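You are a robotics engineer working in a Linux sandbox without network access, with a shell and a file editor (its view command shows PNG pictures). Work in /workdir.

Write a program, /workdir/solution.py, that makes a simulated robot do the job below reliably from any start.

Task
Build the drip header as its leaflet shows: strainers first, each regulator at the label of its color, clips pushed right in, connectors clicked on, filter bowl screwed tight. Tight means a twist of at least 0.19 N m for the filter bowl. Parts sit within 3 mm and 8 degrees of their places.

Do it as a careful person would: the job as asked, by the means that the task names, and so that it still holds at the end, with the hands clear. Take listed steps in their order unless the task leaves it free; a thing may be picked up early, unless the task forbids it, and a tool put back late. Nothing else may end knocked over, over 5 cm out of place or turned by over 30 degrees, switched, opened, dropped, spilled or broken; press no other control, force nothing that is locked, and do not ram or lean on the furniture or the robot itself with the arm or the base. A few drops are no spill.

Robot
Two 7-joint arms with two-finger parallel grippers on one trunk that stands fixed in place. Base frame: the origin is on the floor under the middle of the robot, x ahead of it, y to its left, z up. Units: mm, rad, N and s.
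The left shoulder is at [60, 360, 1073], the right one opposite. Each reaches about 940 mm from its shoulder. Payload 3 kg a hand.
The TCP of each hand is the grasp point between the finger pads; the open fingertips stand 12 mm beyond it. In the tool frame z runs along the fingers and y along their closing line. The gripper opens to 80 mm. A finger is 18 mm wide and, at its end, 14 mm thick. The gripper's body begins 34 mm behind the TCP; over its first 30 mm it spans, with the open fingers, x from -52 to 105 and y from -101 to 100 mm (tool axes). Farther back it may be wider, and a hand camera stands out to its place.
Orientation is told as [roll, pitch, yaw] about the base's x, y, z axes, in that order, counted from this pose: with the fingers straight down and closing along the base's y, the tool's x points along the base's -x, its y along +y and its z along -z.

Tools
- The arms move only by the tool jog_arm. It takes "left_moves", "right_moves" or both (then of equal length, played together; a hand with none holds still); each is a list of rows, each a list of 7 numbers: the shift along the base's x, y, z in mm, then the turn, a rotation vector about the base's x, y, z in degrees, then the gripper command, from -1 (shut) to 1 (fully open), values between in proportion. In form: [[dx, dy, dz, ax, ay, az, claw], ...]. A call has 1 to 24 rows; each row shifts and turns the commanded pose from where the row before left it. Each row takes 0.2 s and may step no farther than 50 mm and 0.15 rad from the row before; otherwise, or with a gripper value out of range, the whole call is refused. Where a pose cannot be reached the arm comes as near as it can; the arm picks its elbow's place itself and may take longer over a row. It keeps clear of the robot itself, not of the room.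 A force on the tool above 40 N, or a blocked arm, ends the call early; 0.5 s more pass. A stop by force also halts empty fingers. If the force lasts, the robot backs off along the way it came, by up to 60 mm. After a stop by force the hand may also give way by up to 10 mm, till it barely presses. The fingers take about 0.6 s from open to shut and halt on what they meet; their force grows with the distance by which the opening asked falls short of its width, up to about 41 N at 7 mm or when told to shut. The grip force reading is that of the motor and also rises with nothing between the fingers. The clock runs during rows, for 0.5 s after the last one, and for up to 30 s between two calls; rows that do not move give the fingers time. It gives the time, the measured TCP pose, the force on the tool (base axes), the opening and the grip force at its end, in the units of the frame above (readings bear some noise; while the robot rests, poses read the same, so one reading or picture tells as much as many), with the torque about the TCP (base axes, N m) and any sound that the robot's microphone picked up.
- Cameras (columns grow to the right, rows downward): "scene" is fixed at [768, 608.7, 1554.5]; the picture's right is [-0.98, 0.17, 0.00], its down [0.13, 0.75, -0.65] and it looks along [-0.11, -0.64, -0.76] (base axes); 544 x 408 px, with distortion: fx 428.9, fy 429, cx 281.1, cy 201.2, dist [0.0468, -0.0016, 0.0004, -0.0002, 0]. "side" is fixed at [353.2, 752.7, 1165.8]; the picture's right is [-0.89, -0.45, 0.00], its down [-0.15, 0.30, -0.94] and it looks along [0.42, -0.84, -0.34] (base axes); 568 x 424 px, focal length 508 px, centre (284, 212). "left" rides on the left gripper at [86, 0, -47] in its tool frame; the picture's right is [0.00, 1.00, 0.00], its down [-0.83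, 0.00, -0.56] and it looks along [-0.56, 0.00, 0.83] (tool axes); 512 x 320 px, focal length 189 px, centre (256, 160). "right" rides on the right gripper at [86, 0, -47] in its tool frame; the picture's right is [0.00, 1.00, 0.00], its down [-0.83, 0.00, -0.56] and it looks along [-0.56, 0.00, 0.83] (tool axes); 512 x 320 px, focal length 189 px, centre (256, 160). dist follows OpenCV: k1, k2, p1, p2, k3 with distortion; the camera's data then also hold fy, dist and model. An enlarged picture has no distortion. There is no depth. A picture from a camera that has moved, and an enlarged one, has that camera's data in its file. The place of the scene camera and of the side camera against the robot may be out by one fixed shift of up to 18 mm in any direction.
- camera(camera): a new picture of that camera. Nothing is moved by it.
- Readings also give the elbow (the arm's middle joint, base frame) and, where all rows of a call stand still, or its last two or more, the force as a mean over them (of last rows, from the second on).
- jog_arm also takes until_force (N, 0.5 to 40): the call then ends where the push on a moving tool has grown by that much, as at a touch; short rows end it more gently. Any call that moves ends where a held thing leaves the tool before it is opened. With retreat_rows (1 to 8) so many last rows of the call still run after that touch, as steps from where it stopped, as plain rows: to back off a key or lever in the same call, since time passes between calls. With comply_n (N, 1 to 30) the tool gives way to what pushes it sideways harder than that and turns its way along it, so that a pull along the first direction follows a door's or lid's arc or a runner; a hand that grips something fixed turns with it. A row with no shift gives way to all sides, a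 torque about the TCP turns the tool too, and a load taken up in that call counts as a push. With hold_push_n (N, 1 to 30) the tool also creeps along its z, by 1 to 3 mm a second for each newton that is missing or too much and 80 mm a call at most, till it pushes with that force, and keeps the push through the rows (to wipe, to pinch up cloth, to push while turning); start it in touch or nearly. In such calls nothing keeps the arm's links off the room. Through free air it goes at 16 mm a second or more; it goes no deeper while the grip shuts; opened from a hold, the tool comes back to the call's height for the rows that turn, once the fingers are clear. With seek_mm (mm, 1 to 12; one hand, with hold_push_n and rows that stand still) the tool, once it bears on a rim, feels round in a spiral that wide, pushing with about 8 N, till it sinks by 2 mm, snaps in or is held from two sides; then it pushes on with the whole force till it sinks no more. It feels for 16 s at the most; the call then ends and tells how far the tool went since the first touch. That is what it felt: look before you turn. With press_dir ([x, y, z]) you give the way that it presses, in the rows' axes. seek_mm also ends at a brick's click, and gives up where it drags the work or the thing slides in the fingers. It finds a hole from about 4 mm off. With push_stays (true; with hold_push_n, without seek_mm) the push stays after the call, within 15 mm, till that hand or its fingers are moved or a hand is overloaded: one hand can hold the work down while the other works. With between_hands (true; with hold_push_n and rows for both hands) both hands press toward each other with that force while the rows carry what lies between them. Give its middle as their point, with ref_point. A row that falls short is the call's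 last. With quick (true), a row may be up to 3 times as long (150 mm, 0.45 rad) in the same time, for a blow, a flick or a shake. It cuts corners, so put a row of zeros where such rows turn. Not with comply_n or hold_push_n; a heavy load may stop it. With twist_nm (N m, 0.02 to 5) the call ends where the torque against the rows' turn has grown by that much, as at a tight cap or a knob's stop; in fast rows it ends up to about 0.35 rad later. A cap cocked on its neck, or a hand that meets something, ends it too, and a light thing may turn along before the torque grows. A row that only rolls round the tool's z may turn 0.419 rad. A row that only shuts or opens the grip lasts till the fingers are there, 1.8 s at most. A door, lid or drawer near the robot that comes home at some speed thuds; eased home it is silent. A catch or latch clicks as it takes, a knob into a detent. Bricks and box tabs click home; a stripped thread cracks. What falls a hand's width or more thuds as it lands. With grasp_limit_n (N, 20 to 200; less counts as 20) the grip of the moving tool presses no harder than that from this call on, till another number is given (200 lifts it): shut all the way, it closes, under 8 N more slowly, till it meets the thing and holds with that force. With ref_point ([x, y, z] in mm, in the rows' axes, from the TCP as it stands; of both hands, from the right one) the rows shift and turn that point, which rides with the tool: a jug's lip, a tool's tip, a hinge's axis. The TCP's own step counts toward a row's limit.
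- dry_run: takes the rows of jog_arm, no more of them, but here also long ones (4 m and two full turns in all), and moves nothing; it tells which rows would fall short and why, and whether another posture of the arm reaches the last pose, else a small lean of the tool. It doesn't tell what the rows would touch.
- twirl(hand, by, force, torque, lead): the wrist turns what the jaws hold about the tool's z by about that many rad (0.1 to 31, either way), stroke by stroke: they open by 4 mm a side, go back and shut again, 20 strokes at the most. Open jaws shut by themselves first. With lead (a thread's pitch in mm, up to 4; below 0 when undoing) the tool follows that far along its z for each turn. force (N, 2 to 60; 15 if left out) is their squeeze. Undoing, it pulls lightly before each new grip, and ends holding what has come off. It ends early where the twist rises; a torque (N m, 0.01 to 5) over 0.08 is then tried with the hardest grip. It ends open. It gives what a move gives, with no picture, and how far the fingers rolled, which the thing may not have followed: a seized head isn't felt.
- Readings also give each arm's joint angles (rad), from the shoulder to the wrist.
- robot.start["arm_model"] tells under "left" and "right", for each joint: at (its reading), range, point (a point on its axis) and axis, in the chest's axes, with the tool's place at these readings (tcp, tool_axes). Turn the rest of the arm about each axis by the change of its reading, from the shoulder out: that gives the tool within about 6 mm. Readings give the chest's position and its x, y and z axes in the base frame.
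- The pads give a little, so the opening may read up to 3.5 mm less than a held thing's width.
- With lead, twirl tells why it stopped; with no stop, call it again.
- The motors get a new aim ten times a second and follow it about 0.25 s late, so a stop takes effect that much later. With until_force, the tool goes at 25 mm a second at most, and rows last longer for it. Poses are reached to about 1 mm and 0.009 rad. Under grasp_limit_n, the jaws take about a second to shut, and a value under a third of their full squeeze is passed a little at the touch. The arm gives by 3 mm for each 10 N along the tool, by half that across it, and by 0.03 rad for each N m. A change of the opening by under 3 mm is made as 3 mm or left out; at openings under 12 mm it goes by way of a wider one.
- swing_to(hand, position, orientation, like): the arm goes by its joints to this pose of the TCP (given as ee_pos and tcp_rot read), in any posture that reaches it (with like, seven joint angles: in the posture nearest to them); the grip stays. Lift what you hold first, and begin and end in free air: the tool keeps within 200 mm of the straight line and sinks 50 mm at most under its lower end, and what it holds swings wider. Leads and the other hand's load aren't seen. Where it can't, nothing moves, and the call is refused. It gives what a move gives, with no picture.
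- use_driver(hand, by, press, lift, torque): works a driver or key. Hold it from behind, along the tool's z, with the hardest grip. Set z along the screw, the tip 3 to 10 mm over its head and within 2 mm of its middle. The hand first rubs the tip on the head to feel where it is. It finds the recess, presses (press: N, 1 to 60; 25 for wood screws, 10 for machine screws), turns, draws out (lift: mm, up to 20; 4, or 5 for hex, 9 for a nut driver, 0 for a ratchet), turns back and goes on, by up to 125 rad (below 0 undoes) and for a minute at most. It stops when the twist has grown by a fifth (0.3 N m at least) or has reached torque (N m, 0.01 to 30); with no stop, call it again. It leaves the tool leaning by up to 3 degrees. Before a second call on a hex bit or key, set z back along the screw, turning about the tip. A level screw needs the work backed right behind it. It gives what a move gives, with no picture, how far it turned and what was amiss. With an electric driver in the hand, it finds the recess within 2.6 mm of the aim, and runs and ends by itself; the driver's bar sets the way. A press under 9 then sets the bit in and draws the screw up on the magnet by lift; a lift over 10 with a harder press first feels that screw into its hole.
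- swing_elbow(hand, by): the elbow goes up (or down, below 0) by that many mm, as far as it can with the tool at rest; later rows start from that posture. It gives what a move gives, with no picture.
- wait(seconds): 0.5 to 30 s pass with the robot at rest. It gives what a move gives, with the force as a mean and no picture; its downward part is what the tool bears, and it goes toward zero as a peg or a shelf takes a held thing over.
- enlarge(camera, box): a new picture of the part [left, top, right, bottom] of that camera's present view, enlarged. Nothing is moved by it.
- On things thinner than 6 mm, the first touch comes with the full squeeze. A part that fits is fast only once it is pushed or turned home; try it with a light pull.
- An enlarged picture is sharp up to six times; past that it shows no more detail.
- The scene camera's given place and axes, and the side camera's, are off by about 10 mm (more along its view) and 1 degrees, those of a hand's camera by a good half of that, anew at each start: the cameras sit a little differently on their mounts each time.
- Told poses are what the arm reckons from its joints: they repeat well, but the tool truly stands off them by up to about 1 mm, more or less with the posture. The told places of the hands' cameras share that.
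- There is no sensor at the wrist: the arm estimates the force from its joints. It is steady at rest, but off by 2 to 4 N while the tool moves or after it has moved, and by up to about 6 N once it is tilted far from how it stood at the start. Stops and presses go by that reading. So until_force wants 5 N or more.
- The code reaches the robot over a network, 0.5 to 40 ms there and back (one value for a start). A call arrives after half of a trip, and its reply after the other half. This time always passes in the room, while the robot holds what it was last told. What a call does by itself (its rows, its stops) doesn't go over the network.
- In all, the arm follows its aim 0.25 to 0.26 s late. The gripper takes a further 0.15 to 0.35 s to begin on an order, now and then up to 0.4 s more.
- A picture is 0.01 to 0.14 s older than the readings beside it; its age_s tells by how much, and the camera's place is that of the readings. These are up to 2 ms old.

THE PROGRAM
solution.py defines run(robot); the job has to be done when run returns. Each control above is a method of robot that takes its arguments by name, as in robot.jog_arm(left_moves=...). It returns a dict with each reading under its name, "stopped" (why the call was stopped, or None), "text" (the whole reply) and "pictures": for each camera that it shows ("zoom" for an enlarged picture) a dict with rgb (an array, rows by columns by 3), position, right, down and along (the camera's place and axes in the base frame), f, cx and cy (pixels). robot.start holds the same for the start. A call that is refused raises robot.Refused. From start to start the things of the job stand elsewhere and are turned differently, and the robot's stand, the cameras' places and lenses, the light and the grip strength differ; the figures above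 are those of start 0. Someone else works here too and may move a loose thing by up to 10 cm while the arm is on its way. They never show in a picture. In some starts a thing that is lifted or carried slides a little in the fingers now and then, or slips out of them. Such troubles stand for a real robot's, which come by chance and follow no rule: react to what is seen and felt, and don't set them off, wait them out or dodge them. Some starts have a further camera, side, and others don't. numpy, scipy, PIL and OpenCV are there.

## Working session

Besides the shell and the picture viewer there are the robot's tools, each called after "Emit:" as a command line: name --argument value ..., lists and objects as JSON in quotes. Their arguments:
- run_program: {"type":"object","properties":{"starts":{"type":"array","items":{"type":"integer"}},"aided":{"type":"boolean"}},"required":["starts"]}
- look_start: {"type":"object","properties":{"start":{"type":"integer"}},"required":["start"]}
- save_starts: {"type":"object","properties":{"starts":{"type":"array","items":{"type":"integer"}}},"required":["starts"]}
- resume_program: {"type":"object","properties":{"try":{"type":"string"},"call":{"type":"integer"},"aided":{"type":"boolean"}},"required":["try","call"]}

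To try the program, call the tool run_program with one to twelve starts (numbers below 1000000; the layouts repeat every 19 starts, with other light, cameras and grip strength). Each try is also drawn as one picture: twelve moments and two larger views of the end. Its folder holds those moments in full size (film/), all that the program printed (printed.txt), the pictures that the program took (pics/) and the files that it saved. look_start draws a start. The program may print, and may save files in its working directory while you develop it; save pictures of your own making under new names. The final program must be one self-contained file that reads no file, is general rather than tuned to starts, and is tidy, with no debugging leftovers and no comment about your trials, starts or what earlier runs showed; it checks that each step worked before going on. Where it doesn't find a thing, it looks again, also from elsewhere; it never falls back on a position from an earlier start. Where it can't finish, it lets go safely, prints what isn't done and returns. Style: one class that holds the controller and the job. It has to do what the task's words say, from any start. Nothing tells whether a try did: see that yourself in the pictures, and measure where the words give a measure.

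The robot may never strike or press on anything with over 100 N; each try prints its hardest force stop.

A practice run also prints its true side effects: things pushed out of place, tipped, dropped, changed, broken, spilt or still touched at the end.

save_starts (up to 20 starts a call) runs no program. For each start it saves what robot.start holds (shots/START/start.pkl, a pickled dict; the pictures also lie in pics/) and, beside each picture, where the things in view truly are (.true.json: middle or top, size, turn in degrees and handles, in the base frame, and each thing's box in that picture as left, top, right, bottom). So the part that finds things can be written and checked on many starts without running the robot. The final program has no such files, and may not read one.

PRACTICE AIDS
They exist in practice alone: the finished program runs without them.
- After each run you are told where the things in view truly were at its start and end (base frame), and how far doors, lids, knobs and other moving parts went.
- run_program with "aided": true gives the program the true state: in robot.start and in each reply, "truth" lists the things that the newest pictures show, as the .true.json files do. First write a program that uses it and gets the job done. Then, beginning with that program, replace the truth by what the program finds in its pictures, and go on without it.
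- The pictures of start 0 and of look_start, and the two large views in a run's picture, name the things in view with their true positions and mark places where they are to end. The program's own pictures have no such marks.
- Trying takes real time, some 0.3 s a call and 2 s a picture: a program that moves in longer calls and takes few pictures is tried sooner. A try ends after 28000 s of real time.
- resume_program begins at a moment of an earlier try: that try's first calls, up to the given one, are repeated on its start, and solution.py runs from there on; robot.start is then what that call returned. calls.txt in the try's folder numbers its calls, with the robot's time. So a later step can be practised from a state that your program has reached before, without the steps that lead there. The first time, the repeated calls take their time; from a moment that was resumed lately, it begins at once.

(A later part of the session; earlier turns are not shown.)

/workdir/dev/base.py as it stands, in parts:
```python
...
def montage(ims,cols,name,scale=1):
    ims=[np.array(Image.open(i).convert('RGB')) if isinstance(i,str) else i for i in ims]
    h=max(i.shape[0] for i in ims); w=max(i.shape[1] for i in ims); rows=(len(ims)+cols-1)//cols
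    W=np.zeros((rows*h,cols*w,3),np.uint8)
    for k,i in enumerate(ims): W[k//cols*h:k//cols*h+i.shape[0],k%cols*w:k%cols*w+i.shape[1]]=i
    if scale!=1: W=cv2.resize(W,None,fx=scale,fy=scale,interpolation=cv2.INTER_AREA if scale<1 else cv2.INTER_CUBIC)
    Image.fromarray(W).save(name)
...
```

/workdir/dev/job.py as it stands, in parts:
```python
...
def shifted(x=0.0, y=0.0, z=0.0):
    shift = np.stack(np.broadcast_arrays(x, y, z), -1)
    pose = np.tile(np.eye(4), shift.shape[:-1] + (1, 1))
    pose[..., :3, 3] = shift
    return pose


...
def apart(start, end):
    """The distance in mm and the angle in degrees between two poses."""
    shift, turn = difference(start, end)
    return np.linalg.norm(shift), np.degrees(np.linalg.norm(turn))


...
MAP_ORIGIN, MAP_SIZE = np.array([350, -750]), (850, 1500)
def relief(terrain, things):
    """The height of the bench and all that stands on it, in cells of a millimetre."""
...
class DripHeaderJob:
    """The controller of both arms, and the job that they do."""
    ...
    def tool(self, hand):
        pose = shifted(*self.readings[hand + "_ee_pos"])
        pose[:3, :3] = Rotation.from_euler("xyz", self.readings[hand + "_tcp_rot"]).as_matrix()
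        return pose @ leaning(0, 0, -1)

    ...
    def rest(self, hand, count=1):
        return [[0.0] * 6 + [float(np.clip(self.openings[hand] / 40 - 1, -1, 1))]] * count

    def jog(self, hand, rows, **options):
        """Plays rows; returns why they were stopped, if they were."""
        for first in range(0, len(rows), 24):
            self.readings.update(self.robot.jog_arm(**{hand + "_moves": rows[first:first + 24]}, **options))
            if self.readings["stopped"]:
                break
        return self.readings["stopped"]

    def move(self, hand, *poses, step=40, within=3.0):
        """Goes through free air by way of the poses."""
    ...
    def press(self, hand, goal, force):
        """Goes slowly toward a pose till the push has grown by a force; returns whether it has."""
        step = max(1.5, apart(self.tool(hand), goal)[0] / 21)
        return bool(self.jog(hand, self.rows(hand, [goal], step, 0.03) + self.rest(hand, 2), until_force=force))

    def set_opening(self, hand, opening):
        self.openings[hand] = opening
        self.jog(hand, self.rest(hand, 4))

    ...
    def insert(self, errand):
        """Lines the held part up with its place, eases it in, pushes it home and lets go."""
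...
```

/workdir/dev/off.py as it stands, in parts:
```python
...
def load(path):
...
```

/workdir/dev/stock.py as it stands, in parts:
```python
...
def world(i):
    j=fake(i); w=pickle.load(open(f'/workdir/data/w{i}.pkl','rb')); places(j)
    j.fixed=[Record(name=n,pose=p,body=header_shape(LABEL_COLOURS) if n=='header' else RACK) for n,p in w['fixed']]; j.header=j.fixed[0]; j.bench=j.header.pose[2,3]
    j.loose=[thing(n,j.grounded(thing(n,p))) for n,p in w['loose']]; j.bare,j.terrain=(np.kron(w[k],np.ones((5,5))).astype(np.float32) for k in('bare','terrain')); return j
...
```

```bash
cd /workdir; sed -n '163,258p' runs/019_start36/log.txt | grep -v "grip\|hover" | cut -c1-170; cat runs/019_start36/printed.txt; grep -v "jog_arm$\|enlarge$" runs/019_start36/calls.txt | head
```

```text
ERRAND 664.4 connector left 0.11 -130.0 [ 683.6  -105.24  756.75] [ 0.56 -0.14 -0.82] [ 0.54 -0.2  -0.82]
 held [ 1.99  0.95 -0.56] [ 0.05 -0.85  0.06] 0.82
 header [-0.23 -0.26  0.6 ] 0.9
 eased True 14.53 [ 1.5 -0.7 -1.4]
 held [-0.31  0.33  0.84] [ 0.4  -0.73  0.32] 0.93
 header [-0.27 -0.28  0.59] 0.85
 eased True 14.63 [ 2.  -0.2  1.7]
 held [-0.01  0.02 -0.  ] [0.3  0.17 0.25] 0.94
 header [ 0.   -0.43  0.38] 0.88
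 eased True 15.43 [ 1.5 -2.2  1.8]
 held [ 0.35  0.01 -0.18] [ 0.16 -0.49  0.15] 0.93
 header [-0.3  -0.19  0.5 ] 0.9
 eased True 15.8 [ 2.7 -2.4  1.4]
 held [ 0.11  0.01 -0.14] [-0.17  0.37 -0.1 ] 0.92
 header [ 0.13 -0.1   0.43] 0.9
 eased True 10.85 [ 0.7 -1.   0.3]
 pushed True 1.48 [ 1.8 -3.3  0.1] ['heard: snap']
 held [ 0.17 -0.01 -0.43] [-0.04 -1.52 -0.02] 0.9
 missing 1.93
 pushed True 1.62 [ 1.  -2.2  0.1] []
 held [ 0.34 -0.02 -0.13] [-0.04 -0.41 -0.03] 0.9
 missing 1.93
 pushed True 1.79 [ 2.3 -3.5  1.2] []
 held [ 0.27  0.03 -0.01] [ 0.08 -0.75  0.07] 0.92
 missing 1.97
 seated [ 0.93 -0.04  4.47] [0.01 0.   0.02] 0.69 0.91
ERRAND 734.4 connector right 0.76 -65.0 [ 609.82 -193.86  756.35] [-0.11 -0.7  -0.71] [ 0.7   0.12 -0.71]
 held [ 1.32 -0.19 -0.38] [-0.13  2.32  0.14] 0.87
 header [0. 0. 0.] 0.0
 eased True 9.44 [0.  1.4 3.2]
 pushed True -1.68 [0.  0.7 2.1] ['heard: snap']
 held [ 0.77  0.13 -0.87] [ 0.01  3.26 -0.02] 0.91
 missing -1.63
 seated [-1.55 -0.19 -0.18] [-0.01  0.05  0.  ] 0.66 0.97
ERRAND 777.2 connector right 0.73 -195.0 [606.96 -28.41 756.35] [-0.54  0.46 -0.71] [ 0.7   0.12 -0.71]
 held [-0.93 -0.27  1.04] [-0.12  1.39  0.12] 0.89
 header [0. 0. 0.] 0.0
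 eased True 10.86 [1.3 0.4 2.9]
 pushed True -0.5 [1.  0.3 4.7] ['heard: snap']
 held [ 0.96  0.09 -1.  ] [-0.22  2.94  0.25] 0.86
 missing -0.51
 seated [-1.89  0.49  0.04] [-0.01  0.05 -0.  ] 0.66 0.97
ERRAND 814.0 connector left 1.23 0.0 [ 591.59 -276.83  756.35] [ 0.7   0.09 -0.71] [-0.24 -0.66 -0.71]
 held [-0.28 -0.01  0.75] [ 0.   -0.81  0.  ] 0.87
 header [0. 0. 0.] 0.0
 eased True 11.15 [ 0.3 -3.7  2.2]
 pushed True -0.76 [ 1.4 -3.2  1.3] ['heard: snap']
 held [-2.64 -0.46 -0.13] [ 0.2  -2.56 -0.14] 0.9
 missing 1.21
 seated [0.92 1.62 0.65] [ 0.04 -0.01  0.  ] 0.7 0.99
ERRAND 860.9 screen left 0.02 90.0 [595.14 326.65 784.75] [-0.57  0.08 -0.82] [ 0.56 -0.1  -0.82]
 held [ 1.18 -0.26 -0.52] [-0.08 -2.4  -0.07] 0.87
 header [-0.15 -0.56  0.43] 0.89
 eased False 1.72 [1.7 0.9 3.3]
 pushed True 1.63 [ 2.6 -0.7  1.8] []
 held [ 0.65  0.11 -0.7 ] [ 0.   -1.22  0.  ] 0.78
 missing 2.58
 pushed True 2.31 [ 3.1 -0.8  0.1] []
 held [-0.33  0.07 -0.47] [-0.08 -1.52 -0.07] 0.84
 missing 2.49
 pushed True 2.5 [ 3.  -0.6  0.8] []
 held [-0.08  0.01 -0.18] [-0.15 -0.53 -0.13] 0.83
 missing 2.6
```

```bash
cd /workdir; cat dev/plans.py dev/stock.py dev/build.sh; ls runs | head -60 | tr '\n' ' '
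```

```text
from stock import *
def desc(T):
    z=T[:3,2]; return f'{np.degrees(np.arctan2(z[1],z[0])):.0f}/{np.degrees(np.arccos(-z[2])):.0f}{"^" if T[2,0]>0 else "v"}'
def gd(g): z=g.pose[:3,2]; return f'{g.pose[2,3]:.0f}:{np.degrees(np.arctan2(z[0],-z[2])):.0f}{"^" if g.pose[1,1]<0 else "v"}'
def why(j,pl):
    s=''
    for p in j.loose:
        if p.name in [q.name for q in pl]:
            c=j.holds(p.kind,p.pose[None],j.reliefs(p))[0][0].min(0); s+=f'{p.name} {middle(p.body,p.pose).round()} {p.pose[:3,2 if p.body.round else 0]} '+' '.join(f'{gd(p.kind.grips[g])}={c[g]:.1f}' for g in np.argsort(c)[:6] if c[g]<99)+';'
    for q in pl:
        k=KINDS[q.name]; c=j.holds(k,(j.header.pose@q.seat)[None],j.reliefs())[0][0].min(0); s+=f' goal {q.seat[1,3]} '+' '.join(f'{gd(k.grips[g])}={c[g]:.1f}' for g in np.argsort(c)[:6] if c[g]<99)
    return s
def sim(i):
    j=world(i); out=[]; t0=time.time()
    for n in range(40):
        if not j.places: break
        pl=[p for p in j.places if p.step==j.places[0].step]
        try: e=j.plan(pl)
        except RuntimeError as x: out.append('\n  FAIL '+why(j,pl)+'\n'); j.places=[p for p in j.places if p.step!=pl[0].step]; continue
        if e.cost>6 or not e.place: out.append(f'{e.part.name[:5]}{"" if e.place else "*"} {e.hand[0]} {e.cost:.1f} w{e.grip.width:.0f} {desc(e.pick)}>{desc(e.drop)}')
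        e.part.pose=e.drop@inverted(e.grip.pose)
        if e.place:
            j.places=[p for p in j.places if p is not e.place]; j.loose=[p for p in j.loose if p is not e.part]; e.part.pose=j.header.pose@e.place.seat; j.fixed.append(e.part)
    if j.fixed[-1].name=='bowl':
        h,T=j.stroke_for(j.fixed[-1]); out.append(f'stroke {h} {desc(T[0])} {desc(T[-1])}')
    return f'{i} {time.time()-t0:.0f}s '+' | '.join(out)
if __name__=='__main__':
  with Pool(2) as p:
    for r in p.imap(sim,[int(a) for a in sys.argv[1:]] or range(19)): print(r,flush=True)
# offline stock taking -> data/w{i}.pkl
from off import *
from multiprocessing import Pool
job.log=lambda *a:None
def fake(i):
    st=pickle.load(open(f'/workdir/shots/{i}/start.pkl','rb')); return DripHeaderJob(Record(start=st))
def places(j,labels=LABEL_COLOURS):
    steps = [[("strainer", y) for y in SOCKETS], [(label + " regulator", y) for label, y in zip(labels, SOCKETS)],[("clip", y) for y in SOCKETS], [("connector", y) for y in SOCKETS],[("screen", FILTER)], [("bowl", FILTER)]]
    j.places = [Record(name=name, step=number, seat=shifted(KINDS[name].seat[0], y, KINDS[name].seat[1])) for number, step in enumerate(steps) for name, y in step]
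def one(i):
    job.log=lambda *a:None
    j=fake(i); V,P=calibrated(i); V=V[:12]; j.header=Record(name='header',body=header_shape(LABEL_COLOURS),pose=P); j.bench=P[2,3]; j.fixed=[j.header]; places(j)
    for v in V: explain(v,j.header)
    for f in find(RACK,[STANDING],1,V,j.bench,j.fixed,loose=False): j.fixed.append(Record(name='rack',body=RACK,pose=f.pose))
    j.take_stock(V); T=truth(i); e=[]
    for p in j.loose:
        d=min([np.linalg.norm(middle(p.body,p.pose)-t['centre']) for t in T if all(w in t['name'] for w in p.name.split())]+[999]); e.append(round(d) if d<30 else p.name[:4])
    pickle.dump(dict(fixed=[(f.name,f.pose) for f in j.fixed],loose=[(f.name,f.pose) for f in j.loose],bare=j.bare[::5,::5],terrain=j.terrain[::5,::5]),open(f'/workdir/data/w{i}.pkl','wb'))
    return f'{i} {len(j.fixed)} {len(j.loose)} {e}'
def world(i):
    j=fake(i); w=pickle.load(open(f'/workdir/data/w{i}.pkl','rb')); places(j)
    j.fixed=[Record(name=n,pose=p,body=header_shape(LABEL_COLOURS) if n=='header' else RACK) for n,p in w['fixed']]; j.header=j.fixed[0]; j.bench=j.header.pose[2,3]
    j.loose=[thing(n,j.grounded(thing(n,p))) for n,p in w['loose']]; j.bare,j.terrain=(np.kron(w[k],np.ones((5,5))).astype(np.float32) for k in('bare','terrain')); return j
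if __name__=='__main__':
  with Pool(2) as p:
    for r in p.imap(one,[int(a) for a in sys.argv[1:]] or range(19)): print(r)
  ims=[]
  for i in range(19):
    j=world(i); h=relief(j.terrain,j.fixed+j.loose)-j.bench; im=cv2.applyColorMap(np.uint8(np.clip(np.sqrt(np.maximum(h,0))*15,0,255)),cv2.COLORMAP_TURBO)[...,::-1].copy(); im[(j.bare==0)&(h<1)]=0; ims.append(im[::-4,::-4])
  montage(ims,4,'/tmp/a.png')
cat /workdir/src/p[1-9]_*.py > /workdir/dev/job.py
002_start0 003_start0 004_start0 005_start0 006_start0 007_start0 008_start0 009_start0 010_start0 011_start0 012_start0 013_start0 014_start0 015_start6 016_start0 016_start1 016_start2 016_start3 016_start4 016_start5 016_start6 016_start7 016_start8 016_start9 017_start10 017_start11 017_start12 017_start13 017_start14 017_start15 017_start16 017_start17 017_start18 018_start2 019_start19 019_start26 019_start27 019_start32 019_start34 019_start36 
```

```bash
cd /workdir; cat > /tmp/t.py <<'E'
from stock import *
ims=[]
for i,c in ((1,(749,-120)),(5,(682,108)),(14,(934,-229))):
    j=world(i); h=relief(j.terrain,j.fixed+j.loose)-j.bench; im=cv2.applyColorMap(np.uint8(np.clip(np.sqrt(np.maximum(h,0))*20,0,255)),cv2.COLORMAP_TURBO)[...,::-1].copy(); im[(j.bare==0)&(h<1)]=0
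    x,y=np.array(c)-MAP_ORIGIN; ims.append(cv2.resize(im[x-120:x+120,y-120:y+120][::-1,::-1],None,fx=2,fy=2))
montage(ims,3,'/tmp/a.png')
E
dev/py /tmp/t.py
```

```text
(no output)
```

View /tmp/a.png

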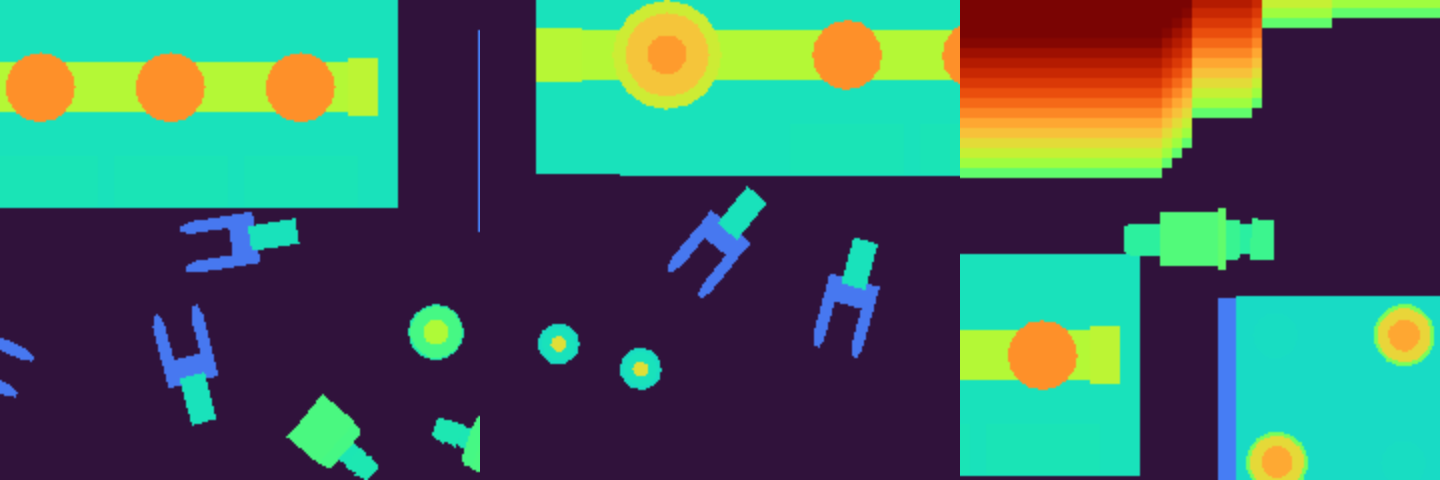

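```bash
cd /workdir; tail -24 runs/019_start19/calls.txt | tr '\n' ';'; cp solution.py /tmp/solution_keep.py
cat > solution.py <<'E'
import sys; sys.path.insert(0,'/workdir/dev')
from job import *
def run(robot):
    st=pickle.load(open('/workdir/shots/0/start.pkl','rb')); s=dict(st); s.update(robot.start)
    j=DripHeaderJob(Record(start=s)); j.robot=robot; h='left'
    np.set_printoptions(precision=2,suppress=True)
    print(j.readings['left_opening'],j.tool(h)[:3,3])
    j.set_opening(h,0)
    def rd(tag):
        r=j.readings; print(tag,round(apart(T0,j.tool(h))[1],2),np.array(r[h+'_wrist_torque']),np.array(r[h+'_force']),r[h+'_opening'],r[h+'_finger_force'],[l for l in r['text'].split('\n') if 'heard' in l],r['stopped'])
    T0=j.tool(h); rd('grip')
    def turn(d,n=1):
        g=j.rest(h)[0][6]; j.jog(h,[[0,0,0,0,0,-d,g]]*n+j.rest(h,3)); rd(f'{d*n}')
    turn(3,6)
    for k in range(16): turn(2)
    for k in range(4): turn(-1)
    for k in range(14): turn(4)
E
```

```text
641 1201.2 s jog_arm;642 1202.9 s jog_arm;643 1207.8 s jog_arm;644 1210.4 s jog_arm;645 1213.3 s jog_arm;646 1215.1 s jog_arm;647 1220.0 s jog_arm;648 1221.7 s jog_arm;649 1224.7 s jog_arm;650 1226.4 s jog_arm;651 1231.3 s jog_arm;652 1232.8 s jog_arm;653 1235.8 s jog_arm;654 1237.5 s jog_arm;655 1241.0 s jog_arm;656 1242.5 s jog_arm;657 1244.2 s jog_arm;658 1246.0 s jog_arm;659 1247.0 s jog_arm;660 1249.0 s jog_arm;661 1249.9 s jog_arm;662 1251.0 s jog_arm;663 1251.0 s enlarge;664 1255.2 s jog_arm;
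```

Emit:
resume_program --try "019_start19" --call 653

```text
start 19: the program ran to its end; ended at 1285 s after 36 calls; force stops 0; side effects: drip bowl is still touched; picture: runs/020_start19/film.png
truly, at the start (base frame, mm): mesh strainer middle [715.0, 183.0, 769.0], turned -63.0 degrees; green flow regulator middle [877.0, -457.0, 777.0], turned -88.0 degrees; locking clip middle [592.0, 121.0, 749.0], turned -57.0 degrees; mesh strainer middle [607.0, 186.0, 769.0], turned 81.0 degrees; red flow regulator middle [723.0, -318.0, 781.0], turned -90.0 degrees; locking clip middle [599.0, 5.0, 749.0], turned -123.0 degrees; mesh strainer middle [653.0, 240.0, 769.0], turned 64.0 degrees; yellow flow regulator middle [787.0, -318.0, 781.0], turned -90.0 degrees; locking clip middle [618.0, -90.0, 749.0], turned 16.0 degrees; mesh strainer middle [621.0, 308.0, 769.0], turned -49.0 degrees; blue flow regulator middle [723.0, -382.0, 781.0], turned -90.0 degrees; locking clip middle [615.0, -186.0, 749.0], turned 68.0 degrees; filter screen middle [725.0, 282.0, 770.0], turned -137.0 degrees; hose connector middle [707.0, -256.0, 753.0], turned 77.0 degrees; hose connector middle [634.0, -339.0, 753.0], turned 130.0 degrees; hose connector middle [613.0, -266.0, 753.0], turned 15.0 degrees
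truly, at the end (base frame, mm): mesh strainer middle [775.0, -135.0, 813.0], turned -74.0 degrees; green flow regulator middle [775.0, -5.0, 840.0], turned -63.0 degrees; locking clip middle [763.0, -200.0, 825.0], turned -89.0 degrees; mesh strainer middle [775.0, -70.0, 813.0], turned -107.0 degrees; red flow regulator middle [776.0, -70.0, 840.0], turned -166.0 degrees; locking clip middle [762.0, -6.0, 825.0], turned -89.0 degrees; mesh strainer middle [776.0, -200.0, 813.0], turned 29.0 degrees; yellow flow regulator middle [775.0, -134.0, 840.0], turned 160.0 degrees; locking clip middle [763.0, -70.0, 825.0], turned -90.0 degrees; mesh strainer middle [775.0, -5.0, 813.0], turned 117.0 degrees; blue flow regulator middle [775.0, -200.0, 840.0], turned 141.0 degrees; locking clip middle [762.0, -134.0, 825.0], turned -91.0 degrees; filter screen middle [775.0, 84.0, 838.0], turned 62.0 degrees; hose connector middle [775.0, -200.0, 881.0], turned -171.0 degrees; hose connector middle [775.0, -70.0, 881.0], turned -161.0 degrees; hose connector middle [775.0, -134.0, 881.0], turned -159.0 degrees
61.9 [774.9  84.  871. ]
grip 0.0 [ 0.25 -0.04 -0.19] [-0.4  0.1  1.3] 48.2 40.7 [] None
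18 17.76 [ 0.23 -0.11  0.05] [-0.8 -1.4  0.9] 48.2 40.7 [] None
2 19.65 [ 0.31 -0.22  0.16] [-1.4 -0.7  1.7] 48.2 40.7 [] None
2 21.54 [ 0.25 -0.14  0.17] [-1.6 -1.3  1.6] 48.2 41.0 [] None
2 23.66 [ 0.32 -0.08  0.05] [-0.8 -1.4  1. ] 48.2 41.2 [] None
2 25.65 [ 0.29  0.04 -0.06] [-0.2 -1.   1.6] 48.2 40.8 [] None
2 27.5 [ 0.15 -0.01  0.17] [ 0.  -0.2  1.1] 48.2 41.0 [] None
2 29.28 [ 0.2  -0.15  0.29] [-1.2 -1.7  1.7] 48.2 41.1 [] None
2 31.34 [ 0.25 -0.25  0.3 ] [-1.  -1.1  1. ] 48.2 40.9 [] None
2 33.56 [0.31 0.01 0.21] [-0.7 -1.7  1.4] 48.2 40.7 [] None
2 35.33 [ 0.18 -0.12  0.25] [-1.4 -0.9  1.2] 48.2 41.7 [] None
2 37.28 [ 0.21 -0.14  0.42] [-1.6 -1.4  0.6] 48.2 40.6 [] None
2 38.25 [ 0.21 -0.16  0.97] [-0.3 -3.2  0.5] 48.2 40.8 [] None
2 40.41 [ 0.18 -0.11  0.63] [ 0.  -2.5  0.6] 48.2 40.8 [] None
2 42.63 [ 0.22 -0.16  0.85] [-3.  -0.9  1.2] 48.2 40.5 [] None
2 44.63 [ 0.21 -0.19  0.82] [-5.7  1.3  0.4] 47.9 39.8 [] None
2 46.64 [ 0.19 -0.11  0.79] [-7.5  2.4  1.7] 47.9 39.7 [] None
2 48.49 [ 0.4  -0.06  0.86] [-6.9  1.9  3.6] 47.5 39.6 [] None
-1 48.53 [ 0.21 -0.14  0.4 ] [-6.7  2.7  3.5] 47.5 39.4 [] None
-1 48.49 [ 0.42  0.01 -0.19] [-5.4  2.8  3.6] 47.5 38.4 [] None
-1 47.57 [ 0.14 -0.1  -0.35] [-5.6  3.2  3.4] 47.5 39.1 [] None
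-1 46.77 [ 0.32  0.05 -0.34] [-5.   3.2  2.1] 47.5 38.5 [] None
4 48.78 [0.29 0.07 0.55] [-6.1  2.3  3. ] 47.9 38.4 [] None
4 52.2 [ 0.22 -0.05  1.06] [-2.9 -1.8  0.9] 47.9 39.1 [] None
4 56.04 [0.05 0.06 0.79] [ 0.6 -3.   0.2] 48.2 40.7 [] None
4 60.34 [0.09 0.08 0.85] [ 1.  -3.   0.5] 48.2 41.0 [] None
4 64.52 [ 0.19 -0.05  0.92] [-1.   0.6 -0.3] 48.2 41.0 [] None
4 68.93 [ 0.09 -0.08  0.75] [-2.6  3.1 -0.1] 47.9 39.4 [] None
4 72.02 [ 0.12 -0.04  1.13] [-5.5  4.5  1.3] 47.5 39.0 [] None
4 75.9 [ 0.18 -0.05  1.17] [-2.9  0.5  0.5] 47.9 39.6 [] None
4 80.5 [ 0.1  -0.25  0.99] [-3.3 -1.4 -0.1] 48.2 41.0 [] None
4 84.86 [ 0.29 -0.2   0.68] [-2.4  0.3  0.6] 48.2 40.9 [] None
4 88.75 [ 0.32 -0.24  0.82] [-3.2  0.2  1. ] 48.2 40.0 [] None
4 92.65 [ 0.18 -0.12  0.63] [-2.3  2.6  0.2] 47.5 39.0 [] None
4 96.07 [ 0.25 -0.01  1.15] [-4.   0.2  0.1] 47.5 38.5 [] None
4 99.96 [ 0.39 -0.16  1.23] [-2.2 -2.6  0.4] 48.2 40.4 [] None
```

```bash
cd /workdir; for r in runs/019_* runs/018*; do echo $r $(grep " grip" $r/log.txt | awk '{print $3}' | sort -n | sed -n '5p;$p' | tr '\n' ' '); done; awk '$2>664 && $2<712' runs/019_start36/calls.txt | tr '\n' ';'; echo; awk '$2>910 && $2<950' runs/019_start19/calls.txt | tr '\n' ';'; head -3 runs/019_start36/log.txt
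```

```text
runs/019_start19 40.5 41.6
runs/019_start26 39.5 40.8
runs/019_start27 42.7 43.6
runs/019_start32 35.4 36.6
runs/019_start34 36.6 37.8
runs/019_start36 38.2 39.6
runs/018_start2
340 664.4 s jog_arm;341 664.4 s enlarge;342 668.5 s jog_arm;343 671.0 s jog_arm;344 672.0 s jog_arm;345 672.0 s enlarge;346 673.3 s jog_arm;347 673.4 s enlarge;348 674.5 s jog_arm;349 679.7 s jog_arm;350 681.4 s jog_arm;351 683.0 s jog_arm;352 684.5 s jog_arm;353 686.9 s jog_arm;354 687.8 s jog_arm;355 687.9 s enlarge;356 689.1 s jog_arm;357 690.0 s jog_arm;358 693.2 s jog_arm;359 694.4 s jog_arm;360 694.4 s enlarge;361 695.6 s jog_arm;362 696.6 s jog_arm;363 699.6 s jog_arm;364 700.8 s jog_arm;365 700.8 s enlarge;366 702.0 s jog_arm;367 703.0 s jog_arm;368 706.0 s jog_arm;369 707.1 s jog_arm;370 707.2 s enlarge;371 708.4 s jog_arm;372 709.4 s jog_arm;373 710.3 s jog_arm;
496 910.5 s jog_arm;497 912.2 s jog_arm;498 917.5 s jog_arm;499 918.2 s jog_arm;500 919.2 s jog_arm;501 919.2 s enlarge;502 920.5 s jog_arm;503 920.5 s enlarge;504 921.6 s jog_arm;505 922.5 s jog_arm;506 927.5 s jog_arm;507 929.2 s jog_arm;508 930.7 s jog_arm;509 932.5 s jog_arm;510 936.6 s jog_arm;511 937.5 s jog_arm;512 937.5 s enlarge;513 939.6 s jog_arm;514 940.5 s jog_arm;515 942.1 s jog_arm;516 943.2 s jog_arm;517 943.2 s enlarge;518 944.4 s jog_arm;519 945.9 s jog_arm;520 947.0 s jog_arm;521 947.1 s enlarge;522 948.2 s jog_arm;523 949.2 s jog_arm;header left 11 [774.64 144.98 739.27] 0.86
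header right 8 [775.12 144.76 740.23] 0.81
('green', 'red', 'yellow', 'blue')grep: runs/018_start2/log.txt: No such file or directory
```

```bash
cd /workdir; cat > solution.py <<'E'
import sys; sys.path.insert(0,'/workdir/dev')
from job import *
def run(robot):
    st=pickle.load(open('/workdir/shots/0/start.pkl','rb')); s=dict(st); s.update(robot.start)
    j=DripHeaderJob(Record(start=s)); j.robot=robot; h='left'; j.openings[h]=0
    np.set_printoptions(precision=2,suppress=True)
    T0=j.tool(h); bowl=j.readings['left_opening']>40
    def rd(tag):
        r=j.readings; print(tag,round(r['time'],1),j.tool(h)[:3,3]-T0[:3,3],np.array(r[h+'_force']),r[h+'_opening'],[l for l in r['text'].split('\n') if 'heard' in l],r['stopped'])
    for o in ((0,0),(2,0),(-2,-1),(-3,3),(0,5),(3,3)):
        j.move(h,shifted(z=8)@j.tool(h),step=10)
        j.move(h,shifted(*o,6)@T0,step=10,within=.5)
        j.press(h,shifted(*o,-12)@T0,8); rd(f'{o} eased')
        j.jog(h,j.rest(h,4),hold_push_n=8,seek_mm=12 if bowl else 5,press_dir=[0,0,-1]); rd('   seek')
        if o==(0,0): print(j.readings['text'][:900])
E
```

```text
(no output)
```

Emit:
resume_program --try "019_start36" --call 358

```text
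start 36: the program ran to its end; ended at 805 s after 37 calls; force stops 0; side effects: drip connector is still touched; picture: runs/021_start36/film.png
truly, at the start (base frame, mm): mesh strainer middle [670.0, 187.0, 769.0], turned -92.0 degrees; green flow regulator middle [897.0, -260.0, 777.0], turned -61.0 degrees; locking clip middle [636.0, 239.0, 749.0], turned 96.0 degrees; mesh strainer middle [617.0, 387.0, 769.0], turned 143.0 degrees; red flow regulator middle [723.0, -168.0, 781.0], turned -90.0 degrees; locking clip middle [608.0, 170.0, 749.0], turned -40.0 degrees; mesh strainer middle [720.0, 361.0, 769.0], turned 119.0 degrees; yellow flow regulator middle [918.0, -186.0, 777.0], turned -80.0 degrees; locking clip middle [661.0, 96.0, 749.0], turned -46.0 degrees; mesh strainer middle [674.0, 426.0, 769.0], turned 26.0 degrees; blue flow regulator middle [654.0, -307.0, 777.0], turned -67.0 degrees; locking clip middle [605.0, 32.0, 749.0], turned 77.0 degrees; filter screen middle [593.0, 327.0, 770.0], turned -21.0 degrees; hose connector middle [611.0, -32.0, 753.0], turned 50.0 degrees; hose connector middle [687.0, -106.0, 762.0], turned -69.0 degrees; hose connector middle [611.0, -189.0, 753.0], turned 172.0 degrees
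truly, at the end (base frame, mm): mesh strainer middle [775.0, 15.0, 813.0], turned -99.0 degrees; green flow regulator middle [775.0, 145.0, 840.0], turned -69.0 degrees; locking clip middle [763.0, 144.0, 825.0], turned -90.0 degrees; mesh strainer middle [775.0, 80.0, 813.0], turned -64.0 degrees; red flow regulator middle [775.0, 80.0, 840.0], turned -83.0 degrees; locking clip middle [762.0, 14.0, 825.0], turned -86.0 degrees; mesh strainer middle [775.0, 145.0, 813.0], turned -53.0 degrees; yellow flow regulator middle [775.0, 16.0, 840.0], turned -11.0 degrees; locking clip middle [762.0, 80.0, 825.0], turned -90.0 degrees; mesh strainer middle [775.0, -49.0, 813.0], turned 173.0 degrees; blue flow regulator middle [775.0, -50.0, 840.0], turned 129.0 degrees; locking clip middle [762.0, -49.0, 825.0], turned -90.0 degrees; filter screen middle [593.0, 327.0, 770.0], turned -21.0 degrees; hose connector middle [611.0, -32.0, 753.0], turned 50.0 degrees; hose connector middle [775.0, 16.0, 887.0], turned -92.0 degrees; hose connector middle [611.0, -189.0, 753.0], turned 172.0 degrees
, 0.41, -0.01]
left_opening: 25.8
left_finger_force: 39.0
left_joint angles: [-0.356, 1.211, 1.098, 1.517, -1.726, 0.717, -2.129]
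left_elbow: [375.2, 398.9, 1149.2]
right_ee_pos: [430.2, -520.0, 1060.5]
right_tcp_rot: [0.0, -0.349, 0.003]
right_force: [0.8, 0.6, 0.2]
right_mean force: [0.85, 0.62, 0.34]
right_wrist_torque: [0.22, 0.06, -0.38]
right_opening: 25.2
right_finger_force: 0.0
right_joint angles: [-0.042, -0.635, -0.426, 2.766, -0.171, 0.651, -0.316]
right_elbow: [-69.0, -389.1, 1372.0]
left joints allow a turn about the tool's z of: [1.396, -4.363]
the left tool went since the first touch: [-3.4, -0.3, -2.8]
chest position: [-0.3, -0.0, 1073.1]
chest axes: [[1.0, 0.0, 0.0002], [0.0, 1.0, 0.0], [-0.0002, 0.0, 
(2, 0) eased 723.7 [ 2.3 -0.8 -0.1] [0.8 0.6 2.6] 25.8 [] stopped in row 9 (left hand): the force on the tool changed by as much as was asked; the commanded pose now lies on the row's line, as far along as the tool got
   seek 740.8 [ 0.2 -5.3 -6.1] [6.2 3.5 6.9] 25.2 [] None
(-2, -1) eased 747.0 [-1.1 -1.1 -0.5] [ 1.9 -1.2  1.3] 25.2 [] stopped in row 9 (left hand): the force on the tool changed by as much as was asked; the commanded pose now lies on the row's line, as far along as the tool got
   seek 750.0 [ 0.9 -0.8 -6.3] [ 1.9 -1.   1. ] 25.2 [] stopped in row 4 (left hand): it sank and bears again, or is held from two sides; the commanded pose is now the measured one
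(-3, 3) eased 756.4 [-2.7  1.9 -0.4] [ 3.5 -3.5  0.7] 25.2 [] stopped in row 10 (left hand): the force on the tool changed by as much as was asked; the commanded pose now lies on the row's line, as far along as the tool got
   seek 773.4 [ 2.8  1.6 -7.2] [-3.1 -2.9  7.4] 25.2 [] None
(0, 5) eased 778.9 [0.4 4.7 5.6] [ 1.   0.  -0.2] 25.2 [] stopped in row 6 (left hand): the force on the tool changed by as much as was asked; the commanded pose now lies on the row's line, as far along as the tool got
   seek 795.0 [-0.3 -0.7 -3.1] [ 1.6 -2.5 -1.5] 25.2 [] stopped in row 4 (left hand): it sank and bears again, or is held from two sides; the commanded pose is now the measured one
(3, 3) eased 801.4 [ 1.9  1.7 -1.5] [ 1.6 -3.9  0.6] 25.2 [] stopped in row 10 (left hand): the force on the tool changed by as much as was asked; the commanded pose now lies on the row's line, as far along as the tool got
   seek 804.7 [ 1.5  0.5 -6.7] [ 1.7 -2.9  0.6] 25.2 [] stopped in row 4 (left hand): it sank and bears again, or is held from two sides; the commanded pose is now the measured one
```

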